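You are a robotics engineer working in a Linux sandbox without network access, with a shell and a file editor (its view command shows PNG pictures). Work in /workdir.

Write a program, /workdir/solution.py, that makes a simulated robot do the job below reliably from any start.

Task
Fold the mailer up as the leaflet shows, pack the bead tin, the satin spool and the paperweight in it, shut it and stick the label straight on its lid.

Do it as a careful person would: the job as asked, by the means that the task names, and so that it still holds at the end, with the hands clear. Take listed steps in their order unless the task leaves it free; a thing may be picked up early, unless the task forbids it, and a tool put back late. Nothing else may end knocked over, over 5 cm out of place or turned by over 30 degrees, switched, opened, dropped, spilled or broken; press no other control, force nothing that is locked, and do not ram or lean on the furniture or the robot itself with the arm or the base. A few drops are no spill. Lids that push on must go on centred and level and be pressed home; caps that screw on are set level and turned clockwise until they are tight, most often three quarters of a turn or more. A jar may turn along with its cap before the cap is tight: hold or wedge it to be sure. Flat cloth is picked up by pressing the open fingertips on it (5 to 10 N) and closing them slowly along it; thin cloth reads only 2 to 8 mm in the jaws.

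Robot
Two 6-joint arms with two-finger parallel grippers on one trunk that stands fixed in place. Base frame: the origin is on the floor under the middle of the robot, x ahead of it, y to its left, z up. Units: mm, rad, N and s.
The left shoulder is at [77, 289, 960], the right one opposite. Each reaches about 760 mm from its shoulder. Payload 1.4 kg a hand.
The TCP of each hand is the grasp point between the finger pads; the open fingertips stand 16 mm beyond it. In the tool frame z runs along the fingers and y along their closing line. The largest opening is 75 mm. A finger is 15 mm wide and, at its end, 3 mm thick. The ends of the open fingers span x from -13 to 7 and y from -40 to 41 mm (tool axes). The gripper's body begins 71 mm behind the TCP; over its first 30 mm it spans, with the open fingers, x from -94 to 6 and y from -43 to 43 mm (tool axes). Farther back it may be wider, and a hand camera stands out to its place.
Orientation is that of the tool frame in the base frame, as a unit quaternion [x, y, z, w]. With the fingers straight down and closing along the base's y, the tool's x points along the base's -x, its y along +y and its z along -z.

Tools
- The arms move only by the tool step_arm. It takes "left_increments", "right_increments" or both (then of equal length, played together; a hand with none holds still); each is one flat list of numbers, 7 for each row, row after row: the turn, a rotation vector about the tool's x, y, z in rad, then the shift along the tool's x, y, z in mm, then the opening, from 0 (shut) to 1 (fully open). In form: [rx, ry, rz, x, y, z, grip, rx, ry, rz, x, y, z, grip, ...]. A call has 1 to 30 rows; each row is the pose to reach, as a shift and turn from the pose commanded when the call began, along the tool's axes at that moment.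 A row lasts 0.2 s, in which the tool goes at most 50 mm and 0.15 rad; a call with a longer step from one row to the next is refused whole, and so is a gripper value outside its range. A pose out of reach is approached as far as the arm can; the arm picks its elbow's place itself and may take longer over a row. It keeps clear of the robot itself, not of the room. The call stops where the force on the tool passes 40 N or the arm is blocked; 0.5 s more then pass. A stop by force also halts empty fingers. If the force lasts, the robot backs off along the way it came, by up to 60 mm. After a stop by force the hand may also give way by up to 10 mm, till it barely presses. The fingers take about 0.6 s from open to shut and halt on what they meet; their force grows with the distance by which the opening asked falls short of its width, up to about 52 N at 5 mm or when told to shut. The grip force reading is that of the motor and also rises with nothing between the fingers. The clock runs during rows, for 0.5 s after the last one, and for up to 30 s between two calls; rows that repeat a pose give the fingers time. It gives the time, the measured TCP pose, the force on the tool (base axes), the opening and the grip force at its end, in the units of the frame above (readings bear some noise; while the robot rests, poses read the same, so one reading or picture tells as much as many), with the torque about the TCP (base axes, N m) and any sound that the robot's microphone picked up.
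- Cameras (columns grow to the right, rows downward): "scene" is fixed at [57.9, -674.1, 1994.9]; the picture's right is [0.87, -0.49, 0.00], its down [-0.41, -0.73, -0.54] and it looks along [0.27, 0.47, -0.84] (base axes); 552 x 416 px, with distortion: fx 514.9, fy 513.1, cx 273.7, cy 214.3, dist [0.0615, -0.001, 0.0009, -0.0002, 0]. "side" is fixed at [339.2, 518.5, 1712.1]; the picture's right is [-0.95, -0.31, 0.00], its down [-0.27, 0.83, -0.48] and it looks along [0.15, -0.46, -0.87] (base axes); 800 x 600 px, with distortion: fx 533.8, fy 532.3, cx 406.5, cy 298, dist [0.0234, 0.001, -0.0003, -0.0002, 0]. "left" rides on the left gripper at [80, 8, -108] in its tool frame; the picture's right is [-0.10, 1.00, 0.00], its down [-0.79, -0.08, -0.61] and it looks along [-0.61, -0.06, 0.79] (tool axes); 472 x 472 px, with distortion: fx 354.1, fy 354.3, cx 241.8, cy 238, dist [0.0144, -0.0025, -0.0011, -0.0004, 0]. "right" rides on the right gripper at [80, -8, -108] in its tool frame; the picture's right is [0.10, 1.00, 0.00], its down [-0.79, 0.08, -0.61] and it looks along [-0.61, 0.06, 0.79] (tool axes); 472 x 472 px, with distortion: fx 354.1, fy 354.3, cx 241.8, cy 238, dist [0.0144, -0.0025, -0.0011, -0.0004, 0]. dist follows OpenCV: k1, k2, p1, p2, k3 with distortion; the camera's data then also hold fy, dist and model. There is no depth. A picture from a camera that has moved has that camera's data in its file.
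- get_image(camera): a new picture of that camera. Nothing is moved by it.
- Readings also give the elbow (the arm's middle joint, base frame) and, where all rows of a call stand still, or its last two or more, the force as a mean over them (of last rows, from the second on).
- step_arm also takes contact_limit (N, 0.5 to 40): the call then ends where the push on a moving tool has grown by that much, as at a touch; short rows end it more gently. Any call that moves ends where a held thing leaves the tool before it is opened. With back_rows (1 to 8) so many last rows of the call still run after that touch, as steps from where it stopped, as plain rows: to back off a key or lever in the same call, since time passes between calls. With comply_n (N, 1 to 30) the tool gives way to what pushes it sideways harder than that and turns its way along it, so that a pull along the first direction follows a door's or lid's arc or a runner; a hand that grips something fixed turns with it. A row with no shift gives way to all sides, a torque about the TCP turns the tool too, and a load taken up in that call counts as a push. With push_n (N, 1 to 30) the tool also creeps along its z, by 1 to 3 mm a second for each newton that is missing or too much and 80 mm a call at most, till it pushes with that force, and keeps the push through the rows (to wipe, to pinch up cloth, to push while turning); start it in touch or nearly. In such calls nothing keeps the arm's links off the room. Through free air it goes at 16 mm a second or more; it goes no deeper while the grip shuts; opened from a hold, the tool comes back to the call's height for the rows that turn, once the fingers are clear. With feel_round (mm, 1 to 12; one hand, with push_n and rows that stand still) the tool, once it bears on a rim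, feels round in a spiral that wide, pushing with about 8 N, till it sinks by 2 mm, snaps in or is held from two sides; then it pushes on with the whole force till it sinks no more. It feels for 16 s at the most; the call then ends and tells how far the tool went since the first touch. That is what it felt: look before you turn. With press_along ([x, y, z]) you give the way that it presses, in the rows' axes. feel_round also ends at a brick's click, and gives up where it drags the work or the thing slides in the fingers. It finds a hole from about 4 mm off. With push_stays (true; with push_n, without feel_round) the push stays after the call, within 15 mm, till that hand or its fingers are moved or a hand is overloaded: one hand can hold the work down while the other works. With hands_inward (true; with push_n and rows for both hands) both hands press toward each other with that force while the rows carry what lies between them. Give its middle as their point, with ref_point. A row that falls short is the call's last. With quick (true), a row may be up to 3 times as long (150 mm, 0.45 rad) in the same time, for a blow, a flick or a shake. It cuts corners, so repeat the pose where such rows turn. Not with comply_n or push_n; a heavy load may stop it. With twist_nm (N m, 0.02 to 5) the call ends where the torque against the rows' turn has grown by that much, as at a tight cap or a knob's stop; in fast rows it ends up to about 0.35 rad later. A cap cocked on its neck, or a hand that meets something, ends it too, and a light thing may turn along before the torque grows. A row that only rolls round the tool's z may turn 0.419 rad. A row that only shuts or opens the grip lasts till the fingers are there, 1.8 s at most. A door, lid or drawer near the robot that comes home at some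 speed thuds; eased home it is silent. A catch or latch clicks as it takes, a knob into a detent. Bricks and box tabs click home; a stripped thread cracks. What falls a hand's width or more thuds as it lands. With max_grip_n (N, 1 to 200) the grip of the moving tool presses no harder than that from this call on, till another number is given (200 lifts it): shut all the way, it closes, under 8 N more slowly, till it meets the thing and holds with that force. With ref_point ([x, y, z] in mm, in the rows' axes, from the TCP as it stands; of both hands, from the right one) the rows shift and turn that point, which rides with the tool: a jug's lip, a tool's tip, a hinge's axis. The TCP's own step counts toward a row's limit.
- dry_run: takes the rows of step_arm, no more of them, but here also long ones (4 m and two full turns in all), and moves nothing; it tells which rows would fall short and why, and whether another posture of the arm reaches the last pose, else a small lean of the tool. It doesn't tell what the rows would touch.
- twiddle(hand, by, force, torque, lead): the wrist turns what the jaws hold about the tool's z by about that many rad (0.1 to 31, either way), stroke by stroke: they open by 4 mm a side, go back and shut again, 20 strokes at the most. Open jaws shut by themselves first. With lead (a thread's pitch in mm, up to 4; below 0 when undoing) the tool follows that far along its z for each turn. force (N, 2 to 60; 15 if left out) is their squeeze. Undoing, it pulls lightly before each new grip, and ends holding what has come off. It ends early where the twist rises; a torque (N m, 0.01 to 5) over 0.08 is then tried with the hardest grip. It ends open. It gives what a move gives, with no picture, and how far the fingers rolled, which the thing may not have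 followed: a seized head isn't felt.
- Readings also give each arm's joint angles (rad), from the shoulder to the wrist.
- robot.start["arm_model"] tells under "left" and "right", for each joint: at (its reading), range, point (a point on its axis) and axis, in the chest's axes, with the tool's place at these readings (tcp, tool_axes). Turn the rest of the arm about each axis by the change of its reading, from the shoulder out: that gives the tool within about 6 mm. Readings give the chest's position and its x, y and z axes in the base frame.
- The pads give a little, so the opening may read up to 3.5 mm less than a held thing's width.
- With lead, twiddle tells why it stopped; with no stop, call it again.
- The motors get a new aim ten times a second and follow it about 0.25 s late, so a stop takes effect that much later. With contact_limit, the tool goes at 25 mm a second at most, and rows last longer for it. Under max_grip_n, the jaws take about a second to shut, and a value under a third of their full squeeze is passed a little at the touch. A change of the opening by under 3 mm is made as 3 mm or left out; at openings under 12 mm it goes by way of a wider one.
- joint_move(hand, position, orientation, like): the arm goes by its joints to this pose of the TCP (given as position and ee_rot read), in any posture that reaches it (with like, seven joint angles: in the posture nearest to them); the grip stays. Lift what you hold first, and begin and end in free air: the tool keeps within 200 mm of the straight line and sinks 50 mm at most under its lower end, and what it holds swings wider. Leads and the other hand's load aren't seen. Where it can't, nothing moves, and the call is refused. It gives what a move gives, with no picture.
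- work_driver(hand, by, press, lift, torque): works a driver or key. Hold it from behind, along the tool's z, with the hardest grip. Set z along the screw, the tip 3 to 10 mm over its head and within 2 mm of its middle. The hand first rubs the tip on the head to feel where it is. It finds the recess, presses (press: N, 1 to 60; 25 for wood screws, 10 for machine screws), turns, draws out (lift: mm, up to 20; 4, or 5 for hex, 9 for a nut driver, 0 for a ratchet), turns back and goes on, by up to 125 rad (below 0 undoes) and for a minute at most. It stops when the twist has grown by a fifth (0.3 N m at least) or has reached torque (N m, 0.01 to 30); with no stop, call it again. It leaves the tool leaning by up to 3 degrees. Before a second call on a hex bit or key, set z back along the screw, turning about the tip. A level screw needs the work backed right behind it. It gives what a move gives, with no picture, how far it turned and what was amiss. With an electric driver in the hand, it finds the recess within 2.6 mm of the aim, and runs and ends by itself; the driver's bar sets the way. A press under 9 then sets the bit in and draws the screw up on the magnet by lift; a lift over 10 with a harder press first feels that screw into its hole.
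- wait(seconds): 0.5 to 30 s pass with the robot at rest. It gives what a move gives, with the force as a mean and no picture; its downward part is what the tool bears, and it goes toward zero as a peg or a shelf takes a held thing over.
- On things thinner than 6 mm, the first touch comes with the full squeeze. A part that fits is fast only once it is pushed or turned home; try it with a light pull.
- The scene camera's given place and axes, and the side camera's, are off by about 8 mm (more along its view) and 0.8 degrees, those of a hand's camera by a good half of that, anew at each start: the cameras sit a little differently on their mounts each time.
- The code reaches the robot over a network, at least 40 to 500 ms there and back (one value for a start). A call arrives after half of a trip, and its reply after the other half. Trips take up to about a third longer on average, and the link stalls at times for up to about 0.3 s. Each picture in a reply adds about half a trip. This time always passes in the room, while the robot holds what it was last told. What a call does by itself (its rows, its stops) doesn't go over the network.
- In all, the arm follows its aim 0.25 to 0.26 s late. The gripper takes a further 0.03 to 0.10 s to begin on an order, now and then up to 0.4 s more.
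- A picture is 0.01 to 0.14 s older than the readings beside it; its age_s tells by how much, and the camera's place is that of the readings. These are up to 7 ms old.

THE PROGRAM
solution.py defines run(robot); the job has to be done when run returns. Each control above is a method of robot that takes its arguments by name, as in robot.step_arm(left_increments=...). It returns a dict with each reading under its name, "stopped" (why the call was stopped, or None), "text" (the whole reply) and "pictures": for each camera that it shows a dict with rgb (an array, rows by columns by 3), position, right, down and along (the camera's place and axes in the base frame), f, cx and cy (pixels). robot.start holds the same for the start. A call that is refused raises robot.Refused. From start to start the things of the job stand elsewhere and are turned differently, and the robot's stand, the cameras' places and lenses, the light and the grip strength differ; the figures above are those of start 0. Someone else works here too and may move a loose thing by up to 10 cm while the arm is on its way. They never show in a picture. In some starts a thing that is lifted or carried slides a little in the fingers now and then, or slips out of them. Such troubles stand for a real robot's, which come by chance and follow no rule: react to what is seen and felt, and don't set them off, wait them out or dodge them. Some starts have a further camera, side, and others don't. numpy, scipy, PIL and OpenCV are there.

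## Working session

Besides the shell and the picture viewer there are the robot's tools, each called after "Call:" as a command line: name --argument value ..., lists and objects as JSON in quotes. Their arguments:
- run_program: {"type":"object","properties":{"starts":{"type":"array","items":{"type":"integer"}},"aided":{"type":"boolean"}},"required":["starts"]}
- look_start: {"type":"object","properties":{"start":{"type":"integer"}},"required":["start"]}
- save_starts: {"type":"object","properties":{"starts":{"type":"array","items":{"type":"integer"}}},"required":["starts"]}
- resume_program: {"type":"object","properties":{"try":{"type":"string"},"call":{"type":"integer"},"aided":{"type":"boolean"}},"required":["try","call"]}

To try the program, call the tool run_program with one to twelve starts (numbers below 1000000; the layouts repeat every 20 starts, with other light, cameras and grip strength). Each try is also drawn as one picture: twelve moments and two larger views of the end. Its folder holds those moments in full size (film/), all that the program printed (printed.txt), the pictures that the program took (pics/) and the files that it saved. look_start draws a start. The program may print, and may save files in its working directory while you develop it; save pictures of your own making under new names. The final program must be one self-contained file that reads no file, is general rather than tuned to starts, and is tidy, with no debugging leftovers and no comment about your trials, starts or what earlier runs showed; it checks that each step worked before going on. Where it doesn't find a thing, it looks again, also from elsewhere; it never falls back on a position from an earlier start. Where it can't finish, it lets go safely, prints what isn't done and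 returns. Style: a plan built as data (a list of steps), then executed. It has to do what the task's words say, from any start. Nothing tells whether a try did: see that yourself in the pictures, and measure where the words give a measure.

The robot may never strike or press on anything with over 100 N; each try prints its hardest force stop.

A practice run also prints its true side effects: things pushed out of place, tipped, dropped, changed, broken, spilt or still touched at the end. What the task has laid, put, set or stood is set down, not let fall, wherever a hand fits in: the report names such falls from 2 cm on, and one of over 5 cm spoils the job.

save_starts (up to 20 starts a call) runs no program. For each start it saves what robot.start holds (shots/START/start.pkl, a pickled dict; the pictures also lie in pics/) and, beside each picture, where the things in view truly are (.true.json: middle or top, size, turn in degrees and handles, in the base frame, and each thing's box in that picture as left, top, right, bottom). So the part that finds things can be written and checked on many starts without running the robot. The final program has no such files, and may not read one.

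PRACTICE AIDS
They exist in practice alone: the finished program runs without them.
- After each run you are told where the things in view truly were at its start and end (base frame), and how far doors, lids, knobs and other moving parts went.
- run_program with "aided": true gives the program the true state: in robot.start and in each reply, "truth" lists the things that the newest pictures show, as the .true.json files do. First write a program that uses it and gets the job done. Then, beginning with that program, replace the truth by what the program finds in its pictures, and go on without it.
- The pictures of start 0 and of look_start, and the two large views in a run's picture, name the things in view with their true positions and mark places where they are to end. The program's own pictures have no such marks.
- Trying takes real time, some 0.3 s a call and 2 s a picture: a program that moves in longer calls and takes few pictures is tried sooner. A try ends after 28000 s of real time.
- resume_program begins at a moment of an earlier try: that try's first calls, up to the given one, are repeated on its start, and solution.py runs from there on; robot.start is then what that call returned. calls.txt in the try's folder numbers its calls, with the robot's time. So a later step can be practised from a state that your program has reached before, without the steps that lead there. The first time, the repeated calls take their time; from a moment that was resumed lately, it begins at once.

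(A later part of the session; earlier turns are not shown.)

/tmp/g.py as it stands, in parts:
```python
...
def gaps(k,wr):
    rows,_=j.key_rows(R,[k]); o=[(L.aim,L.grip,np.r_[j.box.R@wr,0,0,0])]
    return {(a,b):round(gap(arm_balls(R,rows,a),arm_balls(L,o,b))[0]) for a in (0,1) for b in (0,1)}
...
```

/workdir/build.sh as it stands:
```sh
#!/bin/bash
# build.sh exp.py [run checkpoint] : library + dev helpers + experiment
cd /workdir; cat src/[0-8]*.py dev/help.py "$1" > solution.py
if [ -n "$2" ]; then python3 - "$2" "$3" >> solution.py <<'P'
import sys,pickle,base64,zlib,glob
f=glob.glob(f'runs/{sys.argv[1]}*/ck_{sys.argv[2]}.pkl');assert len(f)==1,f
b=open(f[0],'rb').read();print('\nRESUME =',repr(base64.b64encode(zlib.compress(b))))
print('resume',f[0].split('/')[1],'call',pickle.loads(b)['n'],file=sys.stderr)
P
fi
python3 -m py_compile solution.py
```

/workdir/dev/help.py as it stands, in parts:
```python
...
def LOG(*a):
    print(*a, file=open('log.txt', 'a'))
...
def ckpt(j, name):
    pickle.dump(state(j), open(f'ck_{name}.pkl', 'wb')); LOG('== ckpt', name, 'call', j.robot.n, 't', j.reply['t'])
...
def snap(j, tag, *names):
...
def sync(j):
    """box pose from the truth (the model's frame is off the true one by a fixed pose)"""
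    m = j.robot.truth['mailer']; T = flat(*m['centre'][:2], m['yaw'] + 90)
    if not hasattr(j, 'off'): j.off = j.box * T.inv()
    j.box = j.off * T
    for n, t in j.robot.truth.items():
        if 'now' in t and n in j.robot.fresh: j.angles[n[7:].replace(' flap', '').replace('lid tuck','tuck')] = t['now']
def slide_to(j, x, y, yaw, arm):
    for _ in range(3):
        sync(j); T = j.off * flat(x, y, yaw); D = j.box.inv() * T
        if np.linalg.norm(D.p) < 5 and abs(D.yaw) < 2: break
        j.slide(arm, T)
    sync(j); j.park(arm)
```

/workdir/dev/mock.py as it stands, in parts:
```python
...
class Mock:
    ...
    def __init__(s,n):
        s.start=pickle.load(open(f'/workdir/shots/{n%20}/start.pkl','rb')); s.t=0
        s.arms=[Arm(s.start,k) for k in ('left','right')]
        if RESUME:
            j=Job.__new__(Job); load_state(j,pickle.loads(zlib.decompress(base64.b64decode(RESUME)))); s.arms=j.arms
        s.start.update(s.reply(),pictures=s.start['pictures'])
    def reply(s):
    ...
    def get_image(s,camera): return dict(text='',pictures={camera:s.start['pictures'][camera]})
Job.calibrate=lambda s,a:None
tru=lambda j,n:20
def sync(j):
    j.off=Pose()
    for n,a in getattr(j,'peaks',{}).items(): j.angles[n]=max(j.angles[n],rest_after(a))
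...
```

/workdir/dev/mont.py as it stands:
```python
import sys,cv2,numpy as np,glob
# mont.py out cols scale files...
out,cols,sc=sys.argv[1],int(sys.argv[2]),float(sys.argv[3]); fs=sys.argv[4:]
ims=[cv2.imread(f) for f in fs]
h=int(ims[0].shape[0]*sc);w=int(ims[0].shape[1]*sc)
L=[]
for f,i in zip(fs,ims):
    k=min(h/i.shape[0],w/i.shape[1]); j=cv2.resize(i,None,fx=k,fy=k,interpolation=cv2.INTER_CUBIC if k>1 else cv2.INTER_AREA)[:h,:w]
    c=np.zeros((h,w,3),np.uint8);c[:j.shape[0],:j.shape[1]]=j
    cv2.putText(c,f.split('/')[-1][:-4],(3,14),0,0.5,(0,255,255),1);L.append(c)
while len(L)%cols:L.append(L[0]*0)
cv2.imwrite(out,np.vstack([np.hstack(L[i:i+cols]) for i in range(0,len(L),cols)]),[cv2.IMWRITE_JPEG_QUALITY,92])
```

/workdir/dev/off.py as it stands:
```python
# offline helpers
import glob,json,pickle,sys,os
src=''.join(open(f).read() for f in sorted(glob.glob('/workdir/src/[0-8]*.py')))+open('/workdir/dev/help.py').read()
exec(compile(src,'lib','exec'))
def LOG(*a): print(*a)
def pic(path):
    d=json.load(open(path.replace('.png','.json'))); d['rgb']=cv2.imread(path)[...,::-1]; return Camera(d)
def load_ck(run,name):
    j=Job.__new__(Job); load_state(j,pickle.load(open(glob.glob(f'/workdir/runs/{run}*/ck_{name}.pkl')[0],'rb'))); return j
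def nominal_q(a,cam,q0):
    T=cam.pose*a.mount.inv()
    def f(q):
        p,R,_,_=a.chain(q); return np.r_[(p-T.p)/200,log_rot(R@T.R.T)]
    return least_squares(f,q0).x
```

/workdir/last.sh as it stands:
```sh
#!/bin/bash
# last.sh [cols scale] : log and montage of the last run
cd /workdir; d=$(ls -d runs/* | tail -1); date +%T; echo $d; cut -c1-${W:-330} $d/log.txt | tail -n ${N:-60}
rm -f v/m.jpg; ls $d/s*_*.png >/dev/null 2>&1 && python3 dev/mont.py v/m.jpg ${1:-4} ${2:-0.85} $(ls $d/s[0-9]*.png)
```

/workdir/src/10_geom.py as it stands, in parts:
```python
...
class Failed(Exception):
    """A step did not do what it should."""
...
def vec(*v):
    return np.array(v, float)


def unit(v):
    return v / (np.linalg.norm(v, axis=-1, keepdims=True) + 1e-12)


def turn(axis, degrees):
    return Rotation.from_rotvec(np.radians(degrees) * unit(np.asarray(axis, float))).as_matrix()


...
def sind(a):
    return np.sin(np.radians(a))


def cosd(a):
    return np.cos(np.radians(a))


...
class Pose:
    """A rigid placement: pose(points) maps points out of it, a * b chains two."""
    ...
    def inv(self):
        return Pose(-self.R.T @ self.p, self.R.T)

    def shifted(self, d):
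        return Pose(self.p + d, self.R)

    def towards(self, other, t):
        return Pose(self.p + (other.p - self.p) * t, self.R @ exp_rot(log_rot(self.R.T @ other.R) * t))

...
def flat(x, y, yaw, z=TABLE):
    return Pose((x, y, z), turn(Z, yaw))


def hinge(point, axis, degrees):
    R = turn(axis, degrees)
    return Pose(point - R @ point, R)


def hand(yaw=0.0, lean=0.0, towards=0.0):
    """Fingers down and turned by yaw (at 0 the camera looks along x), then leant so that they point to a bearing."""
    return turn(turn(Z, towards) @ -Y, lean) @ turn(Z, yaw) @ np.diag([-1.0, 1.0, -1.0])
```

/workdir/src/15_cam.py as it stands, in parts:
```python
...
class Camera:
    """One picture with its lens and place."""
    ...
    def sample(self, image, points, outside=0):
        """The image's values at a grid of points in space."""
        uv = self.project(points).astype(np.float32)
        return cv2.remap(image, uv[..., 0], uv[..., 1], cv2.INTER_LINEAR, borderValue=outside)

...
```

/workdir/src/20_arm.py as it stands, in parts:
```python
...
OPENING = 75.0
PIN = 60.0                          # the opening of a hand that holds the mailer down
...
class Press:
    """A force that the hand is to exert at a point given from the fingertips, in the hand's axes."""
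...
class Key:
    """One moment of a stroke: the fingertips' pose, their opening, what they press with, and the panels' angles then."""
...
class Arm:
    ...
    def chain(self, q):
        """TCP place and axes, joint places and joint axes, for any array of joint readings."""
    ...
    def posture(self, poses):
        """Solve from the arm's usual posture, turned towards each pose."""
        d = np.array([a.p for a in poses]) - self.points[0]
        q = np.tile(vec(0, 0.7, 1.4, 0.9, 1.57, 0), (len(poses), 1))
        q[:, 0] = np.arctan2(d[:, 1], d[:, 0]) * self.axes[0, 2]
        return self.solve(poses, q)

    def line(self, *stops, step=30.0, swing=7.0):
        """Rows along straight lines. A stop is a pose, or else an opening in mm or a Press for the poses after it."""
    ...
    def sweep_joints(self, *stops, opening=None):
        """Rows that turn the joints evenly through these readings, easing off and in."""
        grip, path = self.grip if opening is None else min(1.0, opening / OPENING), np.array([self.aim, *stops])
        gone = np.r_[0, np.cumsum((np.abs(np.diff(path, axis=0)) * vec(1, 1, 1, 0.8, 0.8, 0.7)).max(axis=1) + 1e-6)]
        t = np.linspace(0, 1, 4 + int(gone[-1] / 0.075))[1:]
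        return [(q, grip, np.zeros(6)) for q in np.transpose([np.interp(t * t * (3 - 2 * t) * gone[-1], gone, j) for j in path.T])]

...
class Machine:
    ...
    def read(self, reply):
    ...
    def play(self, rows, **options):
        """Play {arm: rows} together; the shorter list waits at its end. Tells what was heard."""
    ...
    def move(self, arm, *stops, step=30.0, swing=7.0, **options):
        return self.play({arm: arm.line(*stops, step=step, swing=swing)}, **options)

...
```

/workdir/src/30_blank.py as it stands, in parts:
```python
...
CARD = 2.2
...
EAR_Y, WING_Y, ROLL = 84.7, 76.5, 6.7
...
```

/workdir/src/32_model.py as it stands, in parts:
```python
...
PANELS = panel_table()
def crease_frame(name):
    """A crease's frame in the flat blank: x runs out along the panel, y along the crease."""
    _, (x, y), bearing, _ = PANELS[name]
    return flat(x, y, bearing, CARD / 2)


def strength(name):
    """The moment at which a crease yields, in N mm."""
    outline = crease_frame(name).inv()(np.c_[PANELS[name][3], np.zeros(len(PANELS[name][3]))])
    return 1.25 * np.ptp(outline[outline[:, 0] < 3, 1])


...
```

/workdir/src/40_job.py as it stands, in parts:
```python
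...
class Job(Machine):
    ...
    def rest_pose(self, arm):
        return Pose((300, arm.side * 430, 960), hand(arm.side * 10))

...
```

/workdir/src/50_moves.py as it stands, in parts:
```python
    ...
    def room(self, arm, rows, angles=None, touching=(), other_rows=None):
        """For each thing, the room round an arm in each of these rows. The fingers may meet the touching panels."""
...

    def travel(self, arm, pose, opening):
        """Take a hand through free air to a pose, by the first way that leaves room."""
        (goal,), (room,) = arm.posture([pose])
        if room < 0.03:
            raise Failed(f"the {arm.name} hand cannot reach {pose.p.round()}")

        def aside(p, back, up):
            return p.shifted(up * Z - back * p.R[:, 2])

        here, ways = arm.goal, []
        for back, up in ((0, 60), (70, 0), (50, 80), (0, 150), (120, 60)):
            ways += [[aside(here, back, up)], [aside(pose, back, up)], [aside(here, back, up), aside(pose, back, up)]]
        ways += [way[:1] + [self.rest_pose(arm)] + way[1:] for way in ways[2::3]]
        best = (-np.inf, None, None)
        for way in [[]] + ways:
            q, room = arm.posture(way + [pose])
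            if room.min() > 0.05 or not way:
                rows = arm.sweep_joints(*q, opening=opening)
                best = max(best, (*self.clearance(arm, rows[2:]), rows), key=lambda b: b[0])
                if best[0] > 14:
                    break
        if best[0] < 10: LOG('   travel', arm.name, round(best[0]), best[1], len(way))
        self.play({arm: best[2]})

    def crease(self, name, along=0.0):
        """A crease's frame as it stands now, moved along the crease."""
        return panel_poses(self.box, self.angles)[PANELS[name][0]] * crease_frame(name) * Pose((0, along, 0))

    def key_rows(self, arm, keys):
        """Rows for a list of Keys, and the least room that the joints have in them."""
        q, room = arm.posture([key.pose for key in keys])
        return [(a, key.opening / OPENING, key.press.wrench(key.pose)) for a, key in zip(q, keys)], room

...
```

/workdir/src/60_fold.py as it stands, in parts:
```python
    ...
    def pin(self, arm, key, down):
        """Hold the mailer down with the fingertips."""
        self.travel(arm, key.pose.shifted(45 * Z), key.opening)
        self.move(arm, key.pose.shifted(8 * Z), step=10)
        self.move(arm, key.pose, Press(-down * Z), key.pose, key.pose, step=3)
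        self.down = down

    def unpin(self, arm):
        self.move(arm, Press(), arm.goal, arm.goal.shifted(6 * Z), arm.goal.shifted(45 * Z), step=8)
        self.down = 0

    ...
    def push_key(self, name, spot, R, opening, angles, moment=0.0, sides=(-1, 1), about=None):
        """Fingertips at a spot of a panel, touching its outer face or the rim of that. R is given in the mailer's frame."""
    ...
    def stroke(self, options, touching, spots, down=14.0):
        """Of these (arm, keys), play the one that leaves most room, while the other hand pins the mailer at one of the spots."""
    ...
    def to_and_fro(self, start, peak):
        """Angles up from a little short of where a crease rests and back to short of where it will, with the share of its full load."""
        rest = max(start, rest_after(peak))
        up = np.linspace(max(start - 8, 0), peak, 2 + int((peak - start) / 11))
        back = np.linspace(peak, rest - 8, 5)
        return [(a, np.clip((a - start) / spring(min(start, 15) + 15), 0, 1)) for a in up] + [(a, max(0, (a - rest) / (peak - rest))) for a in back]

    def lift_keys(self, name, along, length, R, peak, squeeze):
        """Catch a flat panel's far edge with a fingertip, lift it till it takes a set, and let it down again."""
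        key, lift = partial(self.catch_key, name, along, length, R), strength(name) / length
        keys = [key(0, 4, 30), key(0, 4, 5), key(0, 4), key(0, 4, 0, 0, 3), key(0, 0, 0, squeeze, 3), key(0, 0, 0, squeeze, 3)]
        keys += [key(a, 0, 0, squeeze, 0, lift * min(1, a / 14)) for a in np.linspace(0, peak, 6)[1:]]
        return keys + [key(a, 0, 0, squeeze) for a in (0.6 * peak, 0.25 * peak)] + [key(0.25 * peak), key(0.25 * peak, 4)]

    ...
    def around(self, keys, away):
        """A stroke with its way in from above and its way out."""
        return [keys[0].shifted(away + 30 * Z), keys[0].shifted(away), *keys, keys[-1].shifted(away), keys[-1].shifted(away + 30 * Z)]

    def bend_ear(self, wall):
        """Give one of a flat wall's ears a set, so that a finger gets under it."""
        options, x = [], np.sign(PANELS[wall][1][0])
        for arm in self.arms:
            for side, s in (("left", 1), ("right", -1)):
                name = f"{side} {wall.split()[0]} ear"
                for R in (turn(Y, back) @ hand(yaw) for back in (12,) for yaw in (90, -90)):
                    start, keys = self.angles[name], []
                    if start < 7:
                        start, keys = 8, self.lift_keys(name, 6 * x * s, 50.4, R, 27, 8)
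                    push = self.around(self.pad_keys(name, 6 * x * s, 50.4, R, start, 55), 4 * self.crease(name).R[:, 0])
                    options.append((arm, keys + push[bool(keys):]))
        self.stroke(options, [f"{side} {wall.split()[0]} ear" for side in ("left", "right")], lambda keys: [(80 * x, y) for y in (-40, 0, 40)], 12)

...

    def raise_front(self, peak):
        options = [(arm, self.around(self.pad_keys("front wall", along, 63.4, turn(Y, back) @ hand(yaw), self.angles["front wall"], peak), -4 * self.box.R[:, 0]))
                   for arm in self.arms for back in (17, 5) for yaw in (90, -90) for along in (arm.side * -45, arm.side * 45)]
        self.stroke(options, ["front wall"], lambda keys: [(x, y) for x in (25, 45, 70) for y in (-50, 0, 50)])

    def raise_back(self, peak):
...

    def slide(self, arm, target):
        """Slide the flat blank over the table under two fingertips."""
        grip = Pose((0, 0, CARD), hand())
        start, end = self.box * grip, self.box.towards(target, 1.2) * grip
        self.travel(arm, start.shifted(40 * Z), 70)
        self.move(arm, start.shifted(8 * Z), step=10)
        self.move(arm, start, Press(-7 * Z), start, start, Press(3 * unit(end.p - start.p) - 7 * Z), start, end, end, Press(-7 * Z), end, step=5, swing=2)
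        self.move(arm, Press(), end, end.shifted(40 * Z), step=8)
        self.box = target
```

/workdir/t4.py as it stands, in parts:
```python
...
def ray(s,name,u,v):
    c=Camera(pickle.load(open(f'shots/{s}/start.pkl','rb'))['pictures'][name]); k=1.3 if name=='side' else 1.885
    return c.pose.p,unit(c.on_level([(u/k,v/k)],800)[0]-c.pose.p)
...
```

```bash
cd /workdir && python3 - <<'P'
import re
s=open('src/60_fold.py').read()
a=s.index('    def bend_ear(self, wall):'); b=s.index('    def raise_front(self, peak):')
new='''    def scoop_keys(self, wall, ear, lean, roll, peak):
        """Lift an ear, slide the outer finger under it to its crease, and lift the wall with it."""
        (x, y), crease, axis = np.sign(PANELS[ear][1]), self.crease(ear), self.crease(wall)
        yaw = -90 * y

        def leaning(back):
            return turn(Y, back) @ hand(yaw)

        def under(radius, angle, reach=98):
            corner, R = vec(0, 12 * np.sign(leaning(lean)[0, 1]), 0), crease.R @ leaning(lean)
            place = self.box((x * reach, y * (EAR_Y + radius * cosd(angle)), max(radius * sind(angle) - 1, 2.7 * sind(lean))))
            return Pose(place - R @ corner, R), corner

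        start, keys = self.angles[ear], []
        if start < 10:
            start, keys = 8, self.lift_keys(ear, 11 * x * y, 50.4, leaning(12), 27, 8)
        for t in np.linspace(0, 1, 6):
            a, spot = start - 8 + t * (98 - lean - start), crease_frame(ear)((47 - 10 * t, 11 * x * y * (1 - t) - 4 * t * x * y, 0))[:2]
            R = leaning(12 + t * (lean - 12))
            keys.append(self.push_key(ear, spot, crease_frame(ear).R @ R, 24, {ear: a}, min(1, 2 * t) * strength(ear), sides=(np.sign(R[0, 1]),)))
            if len(keys) == 1:
                keys = self.around(keys, 4 * crease.R[:, 0])[:3]
        pose, corner = under(5, 90 - lean)
        keys.append(Key(pose, 24, Press(self.box.R @ vec(0, -2 * y, 0), corner), {ear: 90 - lean}))
        for a, load in self.to_and_fro(self.angles[wall], peak):
            turned = hinge(axis.p, -axis.R[:, 1], a)
            R = turn(-axis.R[:, 1], roll * a) @ pose.R
            force = load * strength(wall) / 44 * turned.R @ self.box.R @ vec(0, -0.3 * y, 1)
            keys.append(Key(Pose(turned(pose(corner)) - R @ corner, R), 24, Press(force, corner), {wall: a, ear: 90 - lean}))
        out = keys[-1].shifted(-50 * keys[-1].pose.R[:, 2])
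        return keys + [out]

    def start_wall(self, wall):
        """Lift a flat wall part way by one of its ears."""
        ears = [f"{side} {wall.split()[0]} ear" for side in ("left", "right")]
        x = np.sign(PANELS[wall][1][0])
        options = [(arm, self.scoop_keys(wall, ear, lean, roll, 50)) for lean, roll in ((52, 0.7), (52, 0.4), (45, 0.7), (45, 0.4)) for arm, ear in zip(self.arms, ears)]
        self.stroke(options, ears + [wall], lambda keys: [(x * u, v) for u in (35, 20) for v in (-60, -30, 0, 30, 60)])

'''
open('src/60_fold.py','w').write(s[:a]+new+s[b:])
P
cat > dev/e4.py <<'P'
def experiment(j):
    L,R=j.arms
    j.start_wall('front wall'); sync(j); ckpt(j,'fstart')
    if j.angles['front wall']<8 and j.robot.r.__class__.__name__!='Mock': return
    j.raise_front(130); sync(j); snap(j,'f'); ckpt(j,'front')
    j.start_wall('back wall'); sync(j); ckpt(j,'bstart')
    if j.angles['back wall']<8: return
    j.raise_back(130); sync(j); snap(j,'b'); ckpt(j,'back')
P
./build.sh dev/e4.py 036 slid && python3 dev/mock.py && cut -c1-230 /tmp/mock/log.txt
python3 - <<'P'
exec(open('/workdir/dev/off.py').read())
j=load_ck('036','slid'); print(np.degrees(j.left.limits).round())
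for ear in ('left front ear','right back ear'):
  for y in (90,-90): print(ear,y,(j.crease(ear).R@hand(y))[:,0])
P
```

```text
mock t 182 ok
   pin left [-35.    0.    3.8] 60.0 [-0.3  1.   0. ] [-0.2 -0.1 -1. ] twist 0.46 (37, 'other arm')
  stroke ['left front ear', 'right front ear', 'front wall'] (np.float64(1.8419242633888473), 1) (np.float64(1.8419242633888473), 'stand') [(2, 'stand', 1), (2, 'stand', 3), (2, 'stand', 5), (2, 'stand', 7), (-3, 'stand', 4), (-3,
80 pin l at[-35.7  14.7 -29.2] err[ -0.7  14.7 -32.9] felt[ 0.1  0.3 -0.3] op60.0 | 
82 {'front ear': 11} r at[-66.7 -82.4  29.2] err[ 7.8 40.1 16.7] felt[-0.   0.   0.1] op24.0 | 
83 {'front ear': 7} r at[ -74.9 -125.3    8.9] err[-0.4  1.7 -0.1] felt[-0.  -0.3 -0.1] op24.0 | 
84 {'front ear': 38} r at[-96.3 -77.   16.3] err[1.7 4.3 4.7] felt[-0.  0. -0.] op24.0 | 
85 {'ront wall': 50, 'front ear': 38} r at[-59.9 -73.7  62.7] err[16.2  7.5 19.5] felt[ 0.  0. -0.] op24.0 | 
86 {'ront wall': 15, 'front ear': 38} r at[ -89.9 -120.3   52.4] err[-0.9  0.3 -0.4] felt[0. 0. 0.] op24.0 | 
== ckpt fstart call 89 t 41.0
   pin right [70.   0.   5.2] 60.0 [1.  0.3 0. ] [-0.1  0.5 -0.9] twist 0.25 (16, 'lid')
   pin right [ 70.  -50.    5.2] 60.0 [0.9 0.5 0. ] [-0.3  0.4 -0.9] twist 0.03 (5, 'other arm')
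   pin right [70.   0.   3.8] 0 [-0.   0.8  0.6] [ 0.   0.6 -0.8] twist 0.63 (20, 'other arm')
   pin right [ 70.  -50.    6.2] 60.0 [0.9 0.5 0. ] [-0.3  0.6 -0.7] twist 0.03 (1, 'right lid wing')
   pin left [70.   0.   5.2] 60.0 [-1.  0.  0.] [-0.  -0.5 -0.9] twist 0.25 (19, 'lid')
  stroke ['front wall'] (np.float64(14.078875997457095), 10) (np.float64(25.002011653397858), 'stand') [(32, 'stand', 0), (22, 'right front ear', 1), (40, 'left front ear', 4), (22, 'right front ear', 5), (25, 'stand', 10), (20, '
92 pin l at[ 35.9  31.3 -50.1] err[-34.1  31.3 -55.3] felt[-0.3  0.3 -0.3] op60.0 | 
94 {'ront wall': 38} r at[-76.6 -42.4  43.5] err[14.6  2.7  7.7] felt[ 0.1 -0.1  0.4] op24.0 | 
95 {'ront wall': 84} r at[-29.9 -43.6  68.8] err[19.6  1.4 10.2] felt[ 0. -0.  0.] op24.0 | 
96 {'ront wall': 130} r at[  2.4 -47.   45.3] err[10.8 -2.  -1.7] felt[-0. -0.  0.] op24.0 | 
97 {'ront wall': 91} r at[-37.8 -45.4  60. ] err[ 4.5 -0.4  1. ] felt[-0.3 -0.1 -0.2] op24.0 | 
98 {'ront wall': 78} r at[-57.1 -46.2  87.7] err[ 1.4 -1.2  0. ] felt[-0.1  0.1 -0.4] op24.0 | 
102 snap f | 
== ckpt front call 102 t 83.59999999999998
   pin right [ 35.  -30.    3.8] 60.0 [-0.  1.  0.] [ 0.3 -0.  -1. ] twist 0.54 (26, 'front wall')
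  stroke ['left back ear', 'right back ear', 'back wall'] (np.float64(13.731996536083109), 0) (np.float64(14.999843580596405), 'left lid wing') [(15, 'left lid wing', 0), (15, 'right lid wing', 1), (15, 'left lid wing', 4), (15, '
105 pin r at[  5.3 -60.1 -49.5] err[-29.7 -30.1 -53.3] felt[-0.4 -0.2  0.4] op60.0 | 
107 {' back ear': 11} l at[72.  82.4 20. ] err[ -2.5 -40.    7.5] felt[-0. -0.  0.] op24.0 | 
108 {' back ear': 7} l at[ 74.4 124.9   6.6] err[-0.1 -2.1 -2.4] felt[-0.3  0.4  0.6] op24.0 | 
109 {' back ear': 38} l at[96.9 74.7 15.4] err[-1.1 -6.5  3.9] felt[-0.   0.  -0.1] op24.0 | 
110 {'back wall': 50, ' back ear': 38} l at[59.6 67.8 50.8] err[-16.4 -13.5   7.6] felt[ 0.1 -0.6 -0.3] op24.0 | 
111 {'back wall': 15, ' back ear': 38} l at[ 88.7 119.8  52.5] err[-0.4 -0.8 -0.4] felt[-0.  0.  0.] op24.0 | 
== ckpt bstart call 114 t 125.2
   pin right [ -15.  -125.     6.2] 60.0 [1.  0.3 0. ] [-0.2  0.6 -0.7] twist 0.56 (3, 'right back ear')
   pin right [ -15.  -125.     6.2] 60.0 [1.  0.3 0. ] [-0.2  0.6 -0.7] twist 0.55 (3, 'right back ear')
   pin right [ -15.  -125.     6.2] 60.0 [1.  0.3 0. ] [-0.2  0.6 -0.7] twist 0.54 (3, 'right back ear')
   pin left [-15.  125.    5.2] 60.0 [-1.  0.  0.] [-0.  -0.5 -0.9] twist 0.56 (4, 'left back ear')
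   pin left [-15.  125.    5.2] 60.0 [-1.  0.  0.] [-0.  -0.5 -0.9] twist 0.55 (4, 'left back ear')
  stroke ['left lid wing', 'right lid wing'] (np.float64(-0.866867489569662), 19) (np.float64(27.902718986927248), 'right lid wing') [(24, 'table', 1), (28, 'left lid wing', 7), (19, 'left lid wing', 10), (24, 'table', 13), (28, '
117 pin l at[-36.3 145.6 -28.9] err[-21.3  20.6 -34.1] felt[-0.1  0.1 -0.5] op60.0 | 
120 {'back wall': 38, 'lid': 8, ' lid wing': 12} r at[ 161.1 -119.9   72. ] err[-1.8  0.8  1.8] felt[-0.2  0.   0.5] op0.0 | 
122 {'back wall': 84, 'lid': 11, ' lid wing': 16} r at[  45.3 -115.8  122.9] err[-8.1  0.2 -3.5] felt[-0. -0.  0.] op0.0 | 
123 {'back wall': 130, 'lid': 11, ' lid wing': 16} r at[ -47.4 -119.    78. ] err[-8.9 -3.8 -7.3] felt[-0.  0. -0.] op0.0 | 
124 {'back wall': 91, 'lid': 1, ' lid wing': 2} r at[  58.7 -114.4  127.6] err[-1.3  0.9  0.1] felt[-0.  0. -0.] op0.0 | 
125 {'back wall': 78, 'lid': 0, ' lid wing': 0} r at[  96.1 -149.6  150.6] err[-0.3  0.4 -0.5] felt[ 0.  0. -0.] op0.0 | 
129 snap b | 
== ckpt back call 129 t 181.60000000000002
[[-148.  173.]
 [ -88.  118.]
 [   2.  175.]
 [ -88.   88.]
 [   2.  178.]
 [-118.  118.]]
left front ear 90 [ 1.   0.1 -0. ]
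left front ear -90 [-1.  -0.1  0. ]
right back ear 90 [-1.  -0.1  0. ]
right back ear -90 [1.  0.1 0. ]resume 036_start14 call 77
```

```bash
cd /workdir && python3 - <<'P'
import pickle,json,glob
L=pickle.load(open('dev/layouts.pkl','rb'))
print(type(L), (L[0] if not isinstance(L,dict) else list(L.items())[0]))
for s in range(20):
    T={}
    for f in glob.glob(f'shots/{s}/pics/*.true.json'):
        d=json.load(open(f)); d=d if isinstance(d,list) else d.get('things',d)
        for t in d: T[t['name']]=t
    if s==0: print(list(T))
P
```

```text
<class 'list'> {'box': (np.float64(403.0), np.float64(73.0), np.float64(18.999999999981)), 'feeder': (np.float64(472.9465518554285), np.float64(374.95889770652724), np.float64(-2.9999999999969997)), 'board': (np.float64(478.69586550479966), np.float64(-275.04865965629205), np.float64(-7.999999999991999)), 'items': [[478.0, -280.0, 758.0], [392.0, -260.0, 758.0], [565.0, -287.0, 758.0]]}
['mailer', 'bead tin', 'mailer inside', 'satin spool', 'paperweight', 'label', 'mailer left front ear', 'mailer front wall', 'mailer left outer wall', 'mailer left wall top', 'mailer left inner wall', 'mailer left back ear', 'mailer back wall', 'mailer right front ear', 'mailer right outer wall', 'mailer right wall top']
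```

```bash
cd /workdir && python3 - <<'P'
exec(open('/workdir/dev/off.py').read())
L=pickle.load(open('dev/layouts.pkl','rb'))
tiles=[]
for s in range(20):
    S=pickle.load(open(f'shots/{s}/start.pkl','rb'))
    c=Camera(S['pictures']['side' if 'side' in S['pictures'] else 'scene'])
    xs=np.arange(1000,100,-3.0); ys=np.arange(650,-600,-3.0)
    g=np.stack(np.meshgrid(xs,ys,[740.0],indexing='ij'),-1)[:,:,0]
    im=np.ascontiguousarray(c.sample(c.rgb,g)[...,::-1])
    for x in (200,400,600,800): cv2.line(im,(0,int((1000-x)/3)),(12,int((1000-x)/3)),(0,0,255),1)
    for y in (-300,0,300): cv2.line(im,(int((650-y)/3),290),(int((650-y)/3),300),(0,0,255),1)
    cv2.putText(im,'%d: %.0f %.0f %.0f'%(s,*L[s]['box']),(15,14),0,.5,(0,0,255),1)
    tiles.append(im)
cv2.imwrite('v/lay.jpg',np.vstack([np.hstack(tiles[i:i+4]) for i in range(0,20,4)]))
P
```

```text
(no output)
```

View /workdir/v/lay.jpg

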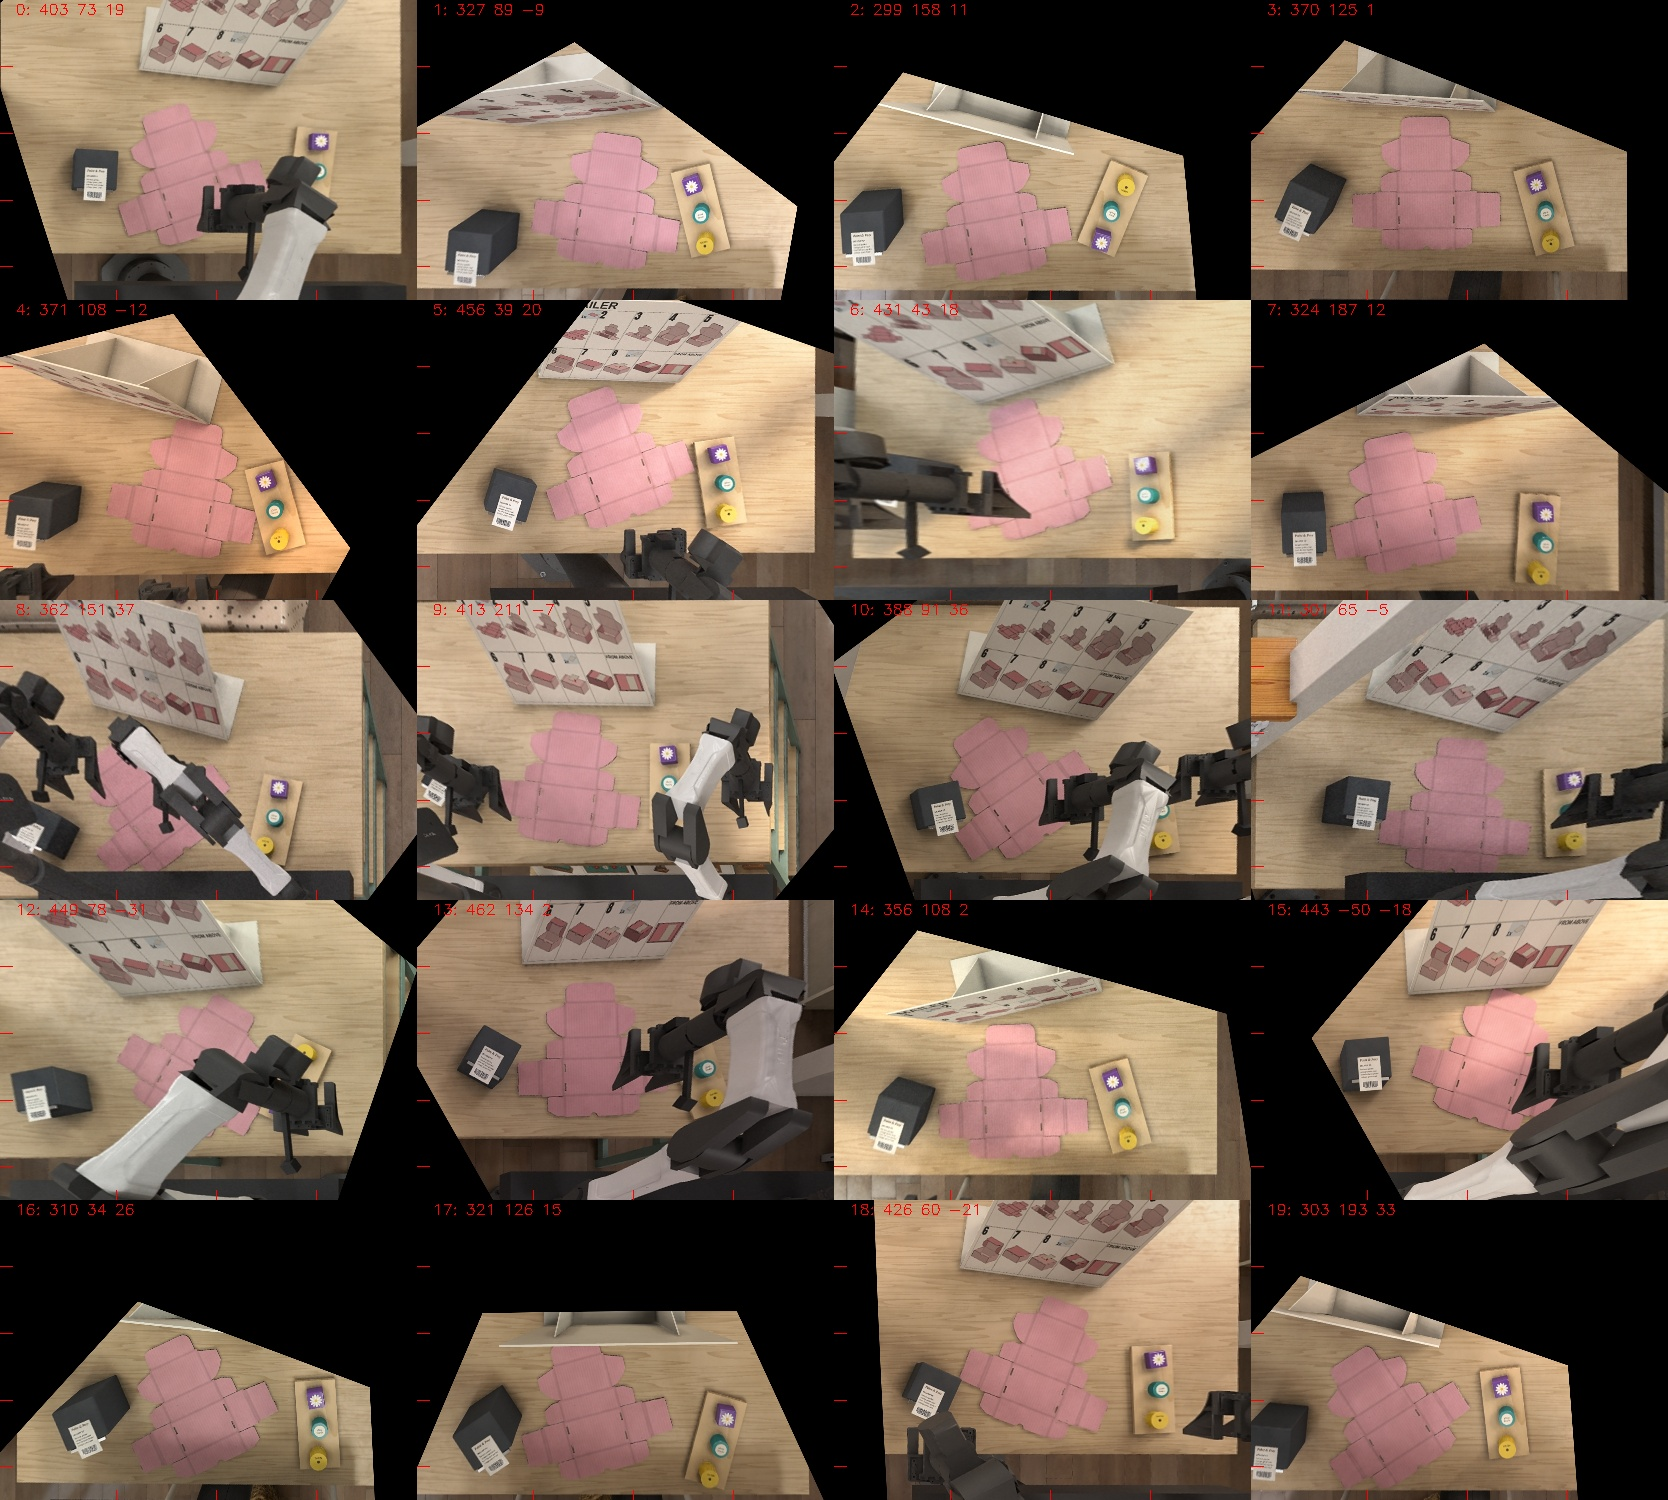

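```bash
cd /workdir && python3 - <<'P'
s=open('src/60_fold.py').read()
a=s.index('    def slide(self, arm, target):')
new='''    def slide(self, target):
        """Slide the mailer over the table under two fingertips."""
        start, best = self.box, (-np.inf,)
        grips = [Pose((x, 0, CARD + 6 * abs(R[2, 0])), R) for x in (0, -25) for yaw in (0, 30, -30, 90, -90)
                 for R in (hand(yaw) @ turn(Y, lean) for lean in (0, 15, -15, 30))]
        for arm in self.arms:
            scores = []
            for self.box in (target, start):
                rows, joints = self.key_rows(arm, [Key(self.box * grip, PIN) for grip in grips])
                scores += [joints * 100, *self.room(arm, rows, touching=["floor", "front wall"], other_rows=[]).values()]
            scores = np.minimum(np.min(scores, axis=0), 25) + [10 * -grip.R[2, 2] for grip in grips]
            best = max(best, (scores.max(), arm, grips[scores.argmax()]), key=lambda b: b[0])
        _, arm, grip = best
        here, there = start * grip, start.towards(target, 1.2) * grip
        LOG('  slide', arm.name, best[0], grip.p, grip.R[:, 1], grip.R[:, 2])
        self.pin(arm, Key(here, PIN), 7)
        self.move(arm, Press(3 * unit(there.p - here.p) - 7 * Z), here, there, there, Press(-7 * Z), there, step=5, swing=2)
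        self.box = target
        self.unpin(arm)
        self.travel(arm, self.rest_pose(arm), OPENING)
'''
s=s[:a]+new
s=s.replace('''lambda keys: [(x, y) for x in (25, 45, 70) for y in (-50, 0, 50)])''','''lambda keys: [(x, y) for x in (-20, 20) for y in (-125, -70, 70, 125)])''')
open('src/60_fold.py','w').write(s)
s=open('dev/help.py').read()
a=s.index('def slide_to')
s=s[:a]+'''def slide_to(j, x, y, yaw):
    for _ in range(3):
        sync(j); T = j.off * flat(x, y, yaw); D = j.box.inv() * T
        if np.linalg.norm(D.p) < 12 and abs(D.yaw) < 4: break
        j.slide(T)
        if MOCK: break
    sync(j)
MOCK = False
'''
open('dev/help.py','w').write(s)
s=open('dev/mock.py').read()
s=s.replace("Job.calibrate=lambda","MOCK=True\nJob.calibrate=lambda")
open('dev/mock.py','w').write(s)
P
cat > dev/e4.py <<'P'
def experiment(j):
    L,R=j.arms
    j.start_wall('back wall'); sync(j); ckpt(j,'bstart')
    if j.angles['back wall']<8: return
    j.raise_back(130); sync(j); snap(j,'b'); ckpt(j,'back')
    slide_to(j,420,95,0); ckpt(j,'slid2')
    j.start_wall('front wall'); sync(j); ckpt(j,'fstart')
    if j.angles['front wall']<8: return
    j.raise_front(130); sync(j); snap(j,'f'); ckpt(j,'front')
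P
./build.sh dev/e4.py 036 slid && python3 dev/mock.py && grep -E 'stroke|slide|travel| pin [lr][ei]' /tmp/mock/log.txt | sed 's/np.float64//g' | cut -c1-250
```

```text
mock t 205 ok
   pin right [ 20.  -30.    2.2] 60.0 [-0.7 -0.7  0. ] [ 0.  0. -1.] twist 0.63 (37, 'right lid wing')
  stroke ['left back ear', 'right back ear', 'back wall'] ((14.064998985725415), 0) ((14.999843580596405), 'left lid wing') [(15, 'left lid wing', 0), (15, 'right lid wing', 1), (15, 'left lid wing', 4), (15, 'right lid wing', 5), (10, 'left lid wing
   pin right [ -15.  -125.     6.2] 60.0 [1.  0.3 0. ] [-0.2  0.6 -0.7] twist 0.56 (3, 'right back ear')
   pin right [ -15.  -125.     6.2] 60.0 [1.  0.3 0. ] [-0.2  0.6 -0.7] twist 0.55 (3, 'right back ear')
   pin right [ -15.  -125.     6.2] 60.0 [1.  0.3 0. ] [-0.2  0.6 -0.7] twist 0.54 (3, 'right back ear')
   pin left [-15.  125.    5.2] 60.0 [-1.  -0.3  0. ] [ 0.1 -0.5 -0.9] twist 0.56 (9, 'left back ear')
   pin left [-15.  125.    5.2] 60.0 [-1.  -0.3  0. ] [ 0.1 -0.5 -0.9] twist 0.55 (9, 'left back ear')
  stroke ['left lid wing', 'right lid wing'] ((4.663981765461169), 19) ((27.902718986927248), 'right lid wing') [(24, 'table', 1), (28, 'left lid wing', 7), (19, 'left lid wing', 10), (24, 'table', 13), (28, 'right lid wing', 19), (14, 'table', 8)]
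  slide right 29.53448703088185 [-25.    0.    3.8] [-1.  0.  0.] [ 0.   0.3 -1. ]
   travel right -6 tuck 3
   pin left [-35.    0.    3.8] 60.0 [-0.3  1.   0. ] [ 0.2  0.1 -1. ] twist 0.46 (16, 'other arm')
  stroke ['left front ear', 'right front ear', 'front wall'] ((13.730917731616548), 3) ((14.827668148942301), 'right outer wall') [(15, 'right outer wall', 3), (15, 'right outer wall', 7), (15, 'left outer wall', 2), (15, 'left outer wall', 6), (6, '
   pin right [ -20.  -125.     3.8] 60.0 [0.9 0.5 0. ] [-0.1  0.2 -1. ] twist 0.95 (11, 'right front ear')
   pin right [  20.  -125.     6.2] 60.0 [1.  0.3 0. ] [-0.2  0.6 -0.7] twist 0.45 (2, 'right back ear')
   pin right [  20.  -125.     6.2] 60.0 [0.9 0.5 0. ] [-0.3  0.6 -0.7] twist 0.47 (2, 'other arm')
   pin left [ 20.  125.    5.2] 60.0 [-1.  0.  0.] [-0.  -0.5 -0.9] twist 0.95 (10, 'left front ear')
   pin left [20.  70.   6.2] 60.0 [-1.   0.3  0. ] [-0.2 -0.6 -0.7] twist 0.68 (0, 'left inner wall')
  stroke ['front wall'] ((5.871682320144356), 0) ((39.69860390135418), 'left front ear') [(40, 'left front ear', 0), (22, 'right front ear', 1), (22, 'right front ear', 5), (39, 'right front ear', 10), (20, 'tuck', 14), (6, 'tuck', 4)]resume 036_start14 call 77
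```

```bash
cd /workdir && python3 - <<'P'
s=open('src/50_moves.py').read()
a=s.index('    def travel(self, arm, pose, opening):'); b=s.index('    def crease(self, name')
new='''    def travel(self, arm, pose, opening):
        """Take a hand through free air to a pose, by the first way that leaves room."""
        def aside(p, back, up, *level):
            return p.shifted(vec(*level or (0, 0), up) - back * p.R[:, 2])

        here, rng, ways = arm.goal, np.random.default_rng(0), [[]]
        for shift in ((0, 60), (70, 0), (50, 80), (0, 150)):
            ways += [[aside(here, *shift)], [aside(pose, *shift)], [aside(here, *shift), aside(pose, *shift)]]
        for i in range(90):
            out, back = (aside(p, *rng.uniform((0, 0, -70, -90), (70, 110, 40, 90))) for p in (here, pose))
            ways.append([[out], [back], [out, back], [out, self.rest_pose(arm), back]][i % 4])
        best = (-np.inf, None, None)
        for way in ways:
            q, joints = arm.posture(way + [pose])
            if joints[-1] < 0.03:
                raise Failed(f"the {arm.name} hand cannot reach {pose.p.round()}")
            if joints[:-1].min(initial=1) > 0.05:
                rows = arm.sweep_joints(*q, opening=opening)
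                room = self.room(arm, rows)
                lack = {name: (gaps - np.minimum(16, self.ramp(arm, rows, gaps))).min() for name, gaps in room.items()}
                best = max(best, (min(lack.values()), min(lack, key=lack.get), rows), key=lambda b: b[0])
                if best[0] > -2:
                    break
        if best[0] < -2: LOG('   travel', arm.name, round(best[0]), best[1])
        self.play({arm: best[2]})

    def ramp(self, arm, rows, gaps):
        """The room that a way should leave in each row: what it has at its ends, and more with the distance from them."""
        tips = arm.chain(np.array([row[0] for row in rows]))[0]
        return np.minimum(*[gaps[end] + 0.1 * np.linalg.norm(tips - tips[end], axis=1) for end in (0, -1)])

'''
open('src/50_moves.py','w').write(s[:a]+new+s[b:])
P
./build.sh dev/e4.py 036 slid && time python3 dev/mock.py && grep -E 'travel' /tmp/mock/log.txt | sed 's/np.float64//g' | cut -c1-250
```

```text
mock t 208 okresume 036_start14 call 77

real	0m22.874s
user	0m22.854s
sys	0m0.094s
```

Call:
resume_program --try "036_start14" --call 77 --aided true

```text
start 14: the program ran to its end; ended at 192 s after 12 calls; force stops 0; side effects: none; picture: runs/037_start14/film.png
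truly, at the start (base frame, mm): mailer middle [356.0, 108.0, 741.0], turned -88.0 degrees; bead tin middle [399.0, -214.0, 758.0], turned -74.0 degrees; mailer inside top [360.0, 108.0, 743.0], turned -88.0 degrees; satin spool middle [312.0, -230.0, 758.0], turned -74.0 degrees; paperweight middle [482.0, -185.0, 758.0], turned -68.0 degrees; label middle [371.0, 424.0, 815.0], turned -107.0 degrees; mailer left outer wall middle [352.0, 228.0, 741.0], turned to -0.0 degrees (shut 90.0, open 0.0); mailer left wall top middle [350.0, 263.0, 741.0], turned to 0.0 degrees (shut 90.0, open 0.0); mailer left front ear middle [268.0, 213.0, 741.0], turned to -0.0 degrees (shut 90.0, open 0.0); mailer left back ear middle [436.0, 220.0, 741.0], turned to 0.0 degrees (shut 90.0, open 0.0); mailer front wall middle [271.0, 105.0, 741.0], turned to 0.0 degrees (shut 90.0, open 0.0); mailer left inner wall middle [349.0, 297.0, 741.0], turned to 0.0 degrees (shut 90.0, open 0.0); mailer back wall middle [442.0, 111.0, 741.0], turned to -0.0 degrees (shut 90.0, open 0.0); mailer left lid wing middle [522.0, 215.0, 741.0], turned to 0.0 degrees (shut 90.0, open 0.0); mailer lid middle [526.0, 115.0, 741.0], turned to -0.0 degrees (shut 90.0, open 0.0); mailer right outer wall middle [361.0, -12.0, 741.0], turned to -0.0 degrees (shut 90.0, open 0.0)
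truly, at the end (base frame, mm): mailer middle [373.0, 95.0, 742.0], turned -85.0 degrees; bead tin middle [399.0, -214.0, 758.0], turned -74.0 degrees; mailer inside top [377.0, 95.0, 743.0], turned -85.0 degrees; satin spool middle [312.0, -230.0, 758.0], turned -74.0 degrees; paperweight middle [482.0, -185.0, 758.0], turned -68.0 degrees; label middle [372.0, 425.0, 815.0], turned -107.0 degrees; label feeder middle [408.0, 414.0, 777.0], turned -107.0 degrees; mailer left inner wall middle [357.0, 283.0, 742.0], turned to 0.0 degrees (shut 90.0, open 0.0); mailer left wall top middle [360.0, 249.0, 742.0], turned to 0.0 degrees (shut 90.0, open 0.0); mailer left outer wall middle [363.0, 214.0, 742.0], turned to 0.0 degrees (shut 90.0, open 0.0); mailer left front ear middle [280.0, 196.0, 742.0], turned to -0.0 degrees (shut 90.0, open 0.0); order picking board middle [398.0, -209.0, 744.0], turned -74.0 degrees; mailer left back ear middle [445.0, 209.0, 756.0], turned to 18.0 degrees (shut 90.0, open 0.0); mailer left lid wing middle [530.0, 208.0, 768.0], turned to 0.0 degrees (shut 90.0, open 0.0); mailer front wall middle [288.0, 88.0, 742.0], turned to 0.1 degrees (shut 90.0, open 0.0); mailer right inner wall middle [388.0, -94.0, 742.0], turned to -0.0 degrees (shut 90.0, open 0.0)
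truly, parts that move: mailer left outer wall turns from 90 (shut) to 0 (open) degrees: -0 at the start, -0 to 0.1 on the way, 0 at the end; mailer left wall top turns from 90 (shut) to 0 (open) degrees: 0 at the start, 0 to 0 on the way, 0 at the end; mailer left front ear turns from 90 (shut) to 0 (open) degrees: -0 at the start, -0 to -0 on the way, -0 at the end; mailer left back ear turns from 90 (shut) to 0 (open) degrees: 0 at the start, 0 to 40.1 on the way, 18 at the end; mailer front wall turns from 90 (shut) to 0 (open) degrees: 0 at the start, 0 to 0.1 on the way, 0.1 at the end; mailer left inner wall turns from 90 (shut) to 0 (open) degrees: 0 at the start, 0 to 0 on the way, 0 at the end; mailer back wall turns from 90 (shut) to 0 (open) degrees: -0 at the start, -0 to 38 on the way, 13.3 at the end; mailer left lid wing turns from 90 (shut) to 0 (open) degrees: 0 at the start, 0 to 0 on the way, 0 at the end
```

```bash
cd /workdir && sed -i 's/cut -c1-${W:-330} $d\/log.txt/sed "s\/np.float64\/\/g" $d\/log.txt | grep -vE "${X:-^   pin }" | cut -c1-${W:-170}/' last.sh && N=80 ./last.sh
```

```text
00:53:19
runs/037_start14
  stroke ['left back ear', 'right back ear', 'back wall'] ((14.064998985725415), 0) ((14.999843580596405), 'left lid wing') [(15, 'left lid wing', 0), (15, 'right lid win
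80 pin r at[ 21.2 -28.6   2. ] err[ 1.2  1.4 -0.2] felt[ -0.3  -0.3 -13.6] op59.8 | M375,96,741 3 t0 
82 {' back ear': 11} l at[ 73.5 122.5  11.6] err[-1.   0.  -0.9] felt[-0.1 -8.   0.1] op24.6 | M375,96,741 3 t0 Lbe=10.9
83 {' back ear': 7} l at[ 74.3 127.1   7.8] err[-0.2  0.1 -1.1] felt[ 0.2 -0.2 -0.1] op24.2 | M375,96,741 3 t0 Lbe=7.7
84 {' back ear': 38} l at[98.7 81.7 11.2] err[ 0.7  0.5 -0.4] felt[-0.3 -1.7  0.2] op24.2 | M375,96,741 3 t0 Lbe=36.1
85 {'back wall': 50, ' back ear': 38} l at[75.8 82.8 37.1] err[-0.2  1.6 -6.1] felt[-4.8 -0.9  5.5] op24.6 | M373,95,741 5 t0 Lbe=40.1 bw=38.0
86 {'back wall': 15, ' back ear': 38} l at[ 88.5 120.9  47.9] err[-0.6  0.3 -5. ] felt[-0.3  0.   0.7] op24.2 | M373,95,741 5 t0 Lbe=18.0 bw=13.2
== ckpt bstart call 89 t 191.8
```

```bash
cd /workdir && python3 - <<'P'
s=open('dev/help.py').read()
s=s.replace("if 'now' in t and n in j.robot.fresh: j.angles[","if 'now' in t: j.angles[")
open('dev/help.py','w').write(s)
P
cat > dev/e4.py <<'P'
def experiment(j):
    L,R=j.arms
    j.angles['back wall']=13.2
    j.raise_back(130); snap(j,'b','side','scene'); sync(j); ckpt(j,'back')
    slide_to(j,420,95,0); ckpt(j,'slid2')
    j.start_wall('front wall'); sync(j); ckpt(j,'fstart')
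    if j.angles['front wall']<8: return
    j.raise_front(130); snap(j,'f'); sync(j); ckpt(j,'front')
P
./build.sh dev/e4.py 037 bstart && python3 dev/mock.py && grep -E 'stroke|slide|travel' /tmp/mock/log.txt | sed 's/np.float64//g' | cut -c1-150
```

```text
mock t 167 ok
  stroke ['left lid wing', 'right lid wing'] ((3.4613213433614898), 13) ((21.905263118856737), 'table') [(22, 'table', 1), (32, 'left lid wing', 7), (
  slide right 29.53448703088185 [-25.    0.    3.8] [-1.  0.  0.] [ 0.   0.3 -1. ]
  stroke ['left front ear', 'right front ear', 'front wall'] ((13.957482260443792), 2) ((14.82767055466886), 'left outer wall') [(15, 'left outer wall
  stroke ['front wall'] ((4.354500844896038), 0) ((39.41459411523387), 'left front ear') [(39, 'left front ear', 0), (22, 'right front ear', 1), (22, resume 037_start14 call 89
```

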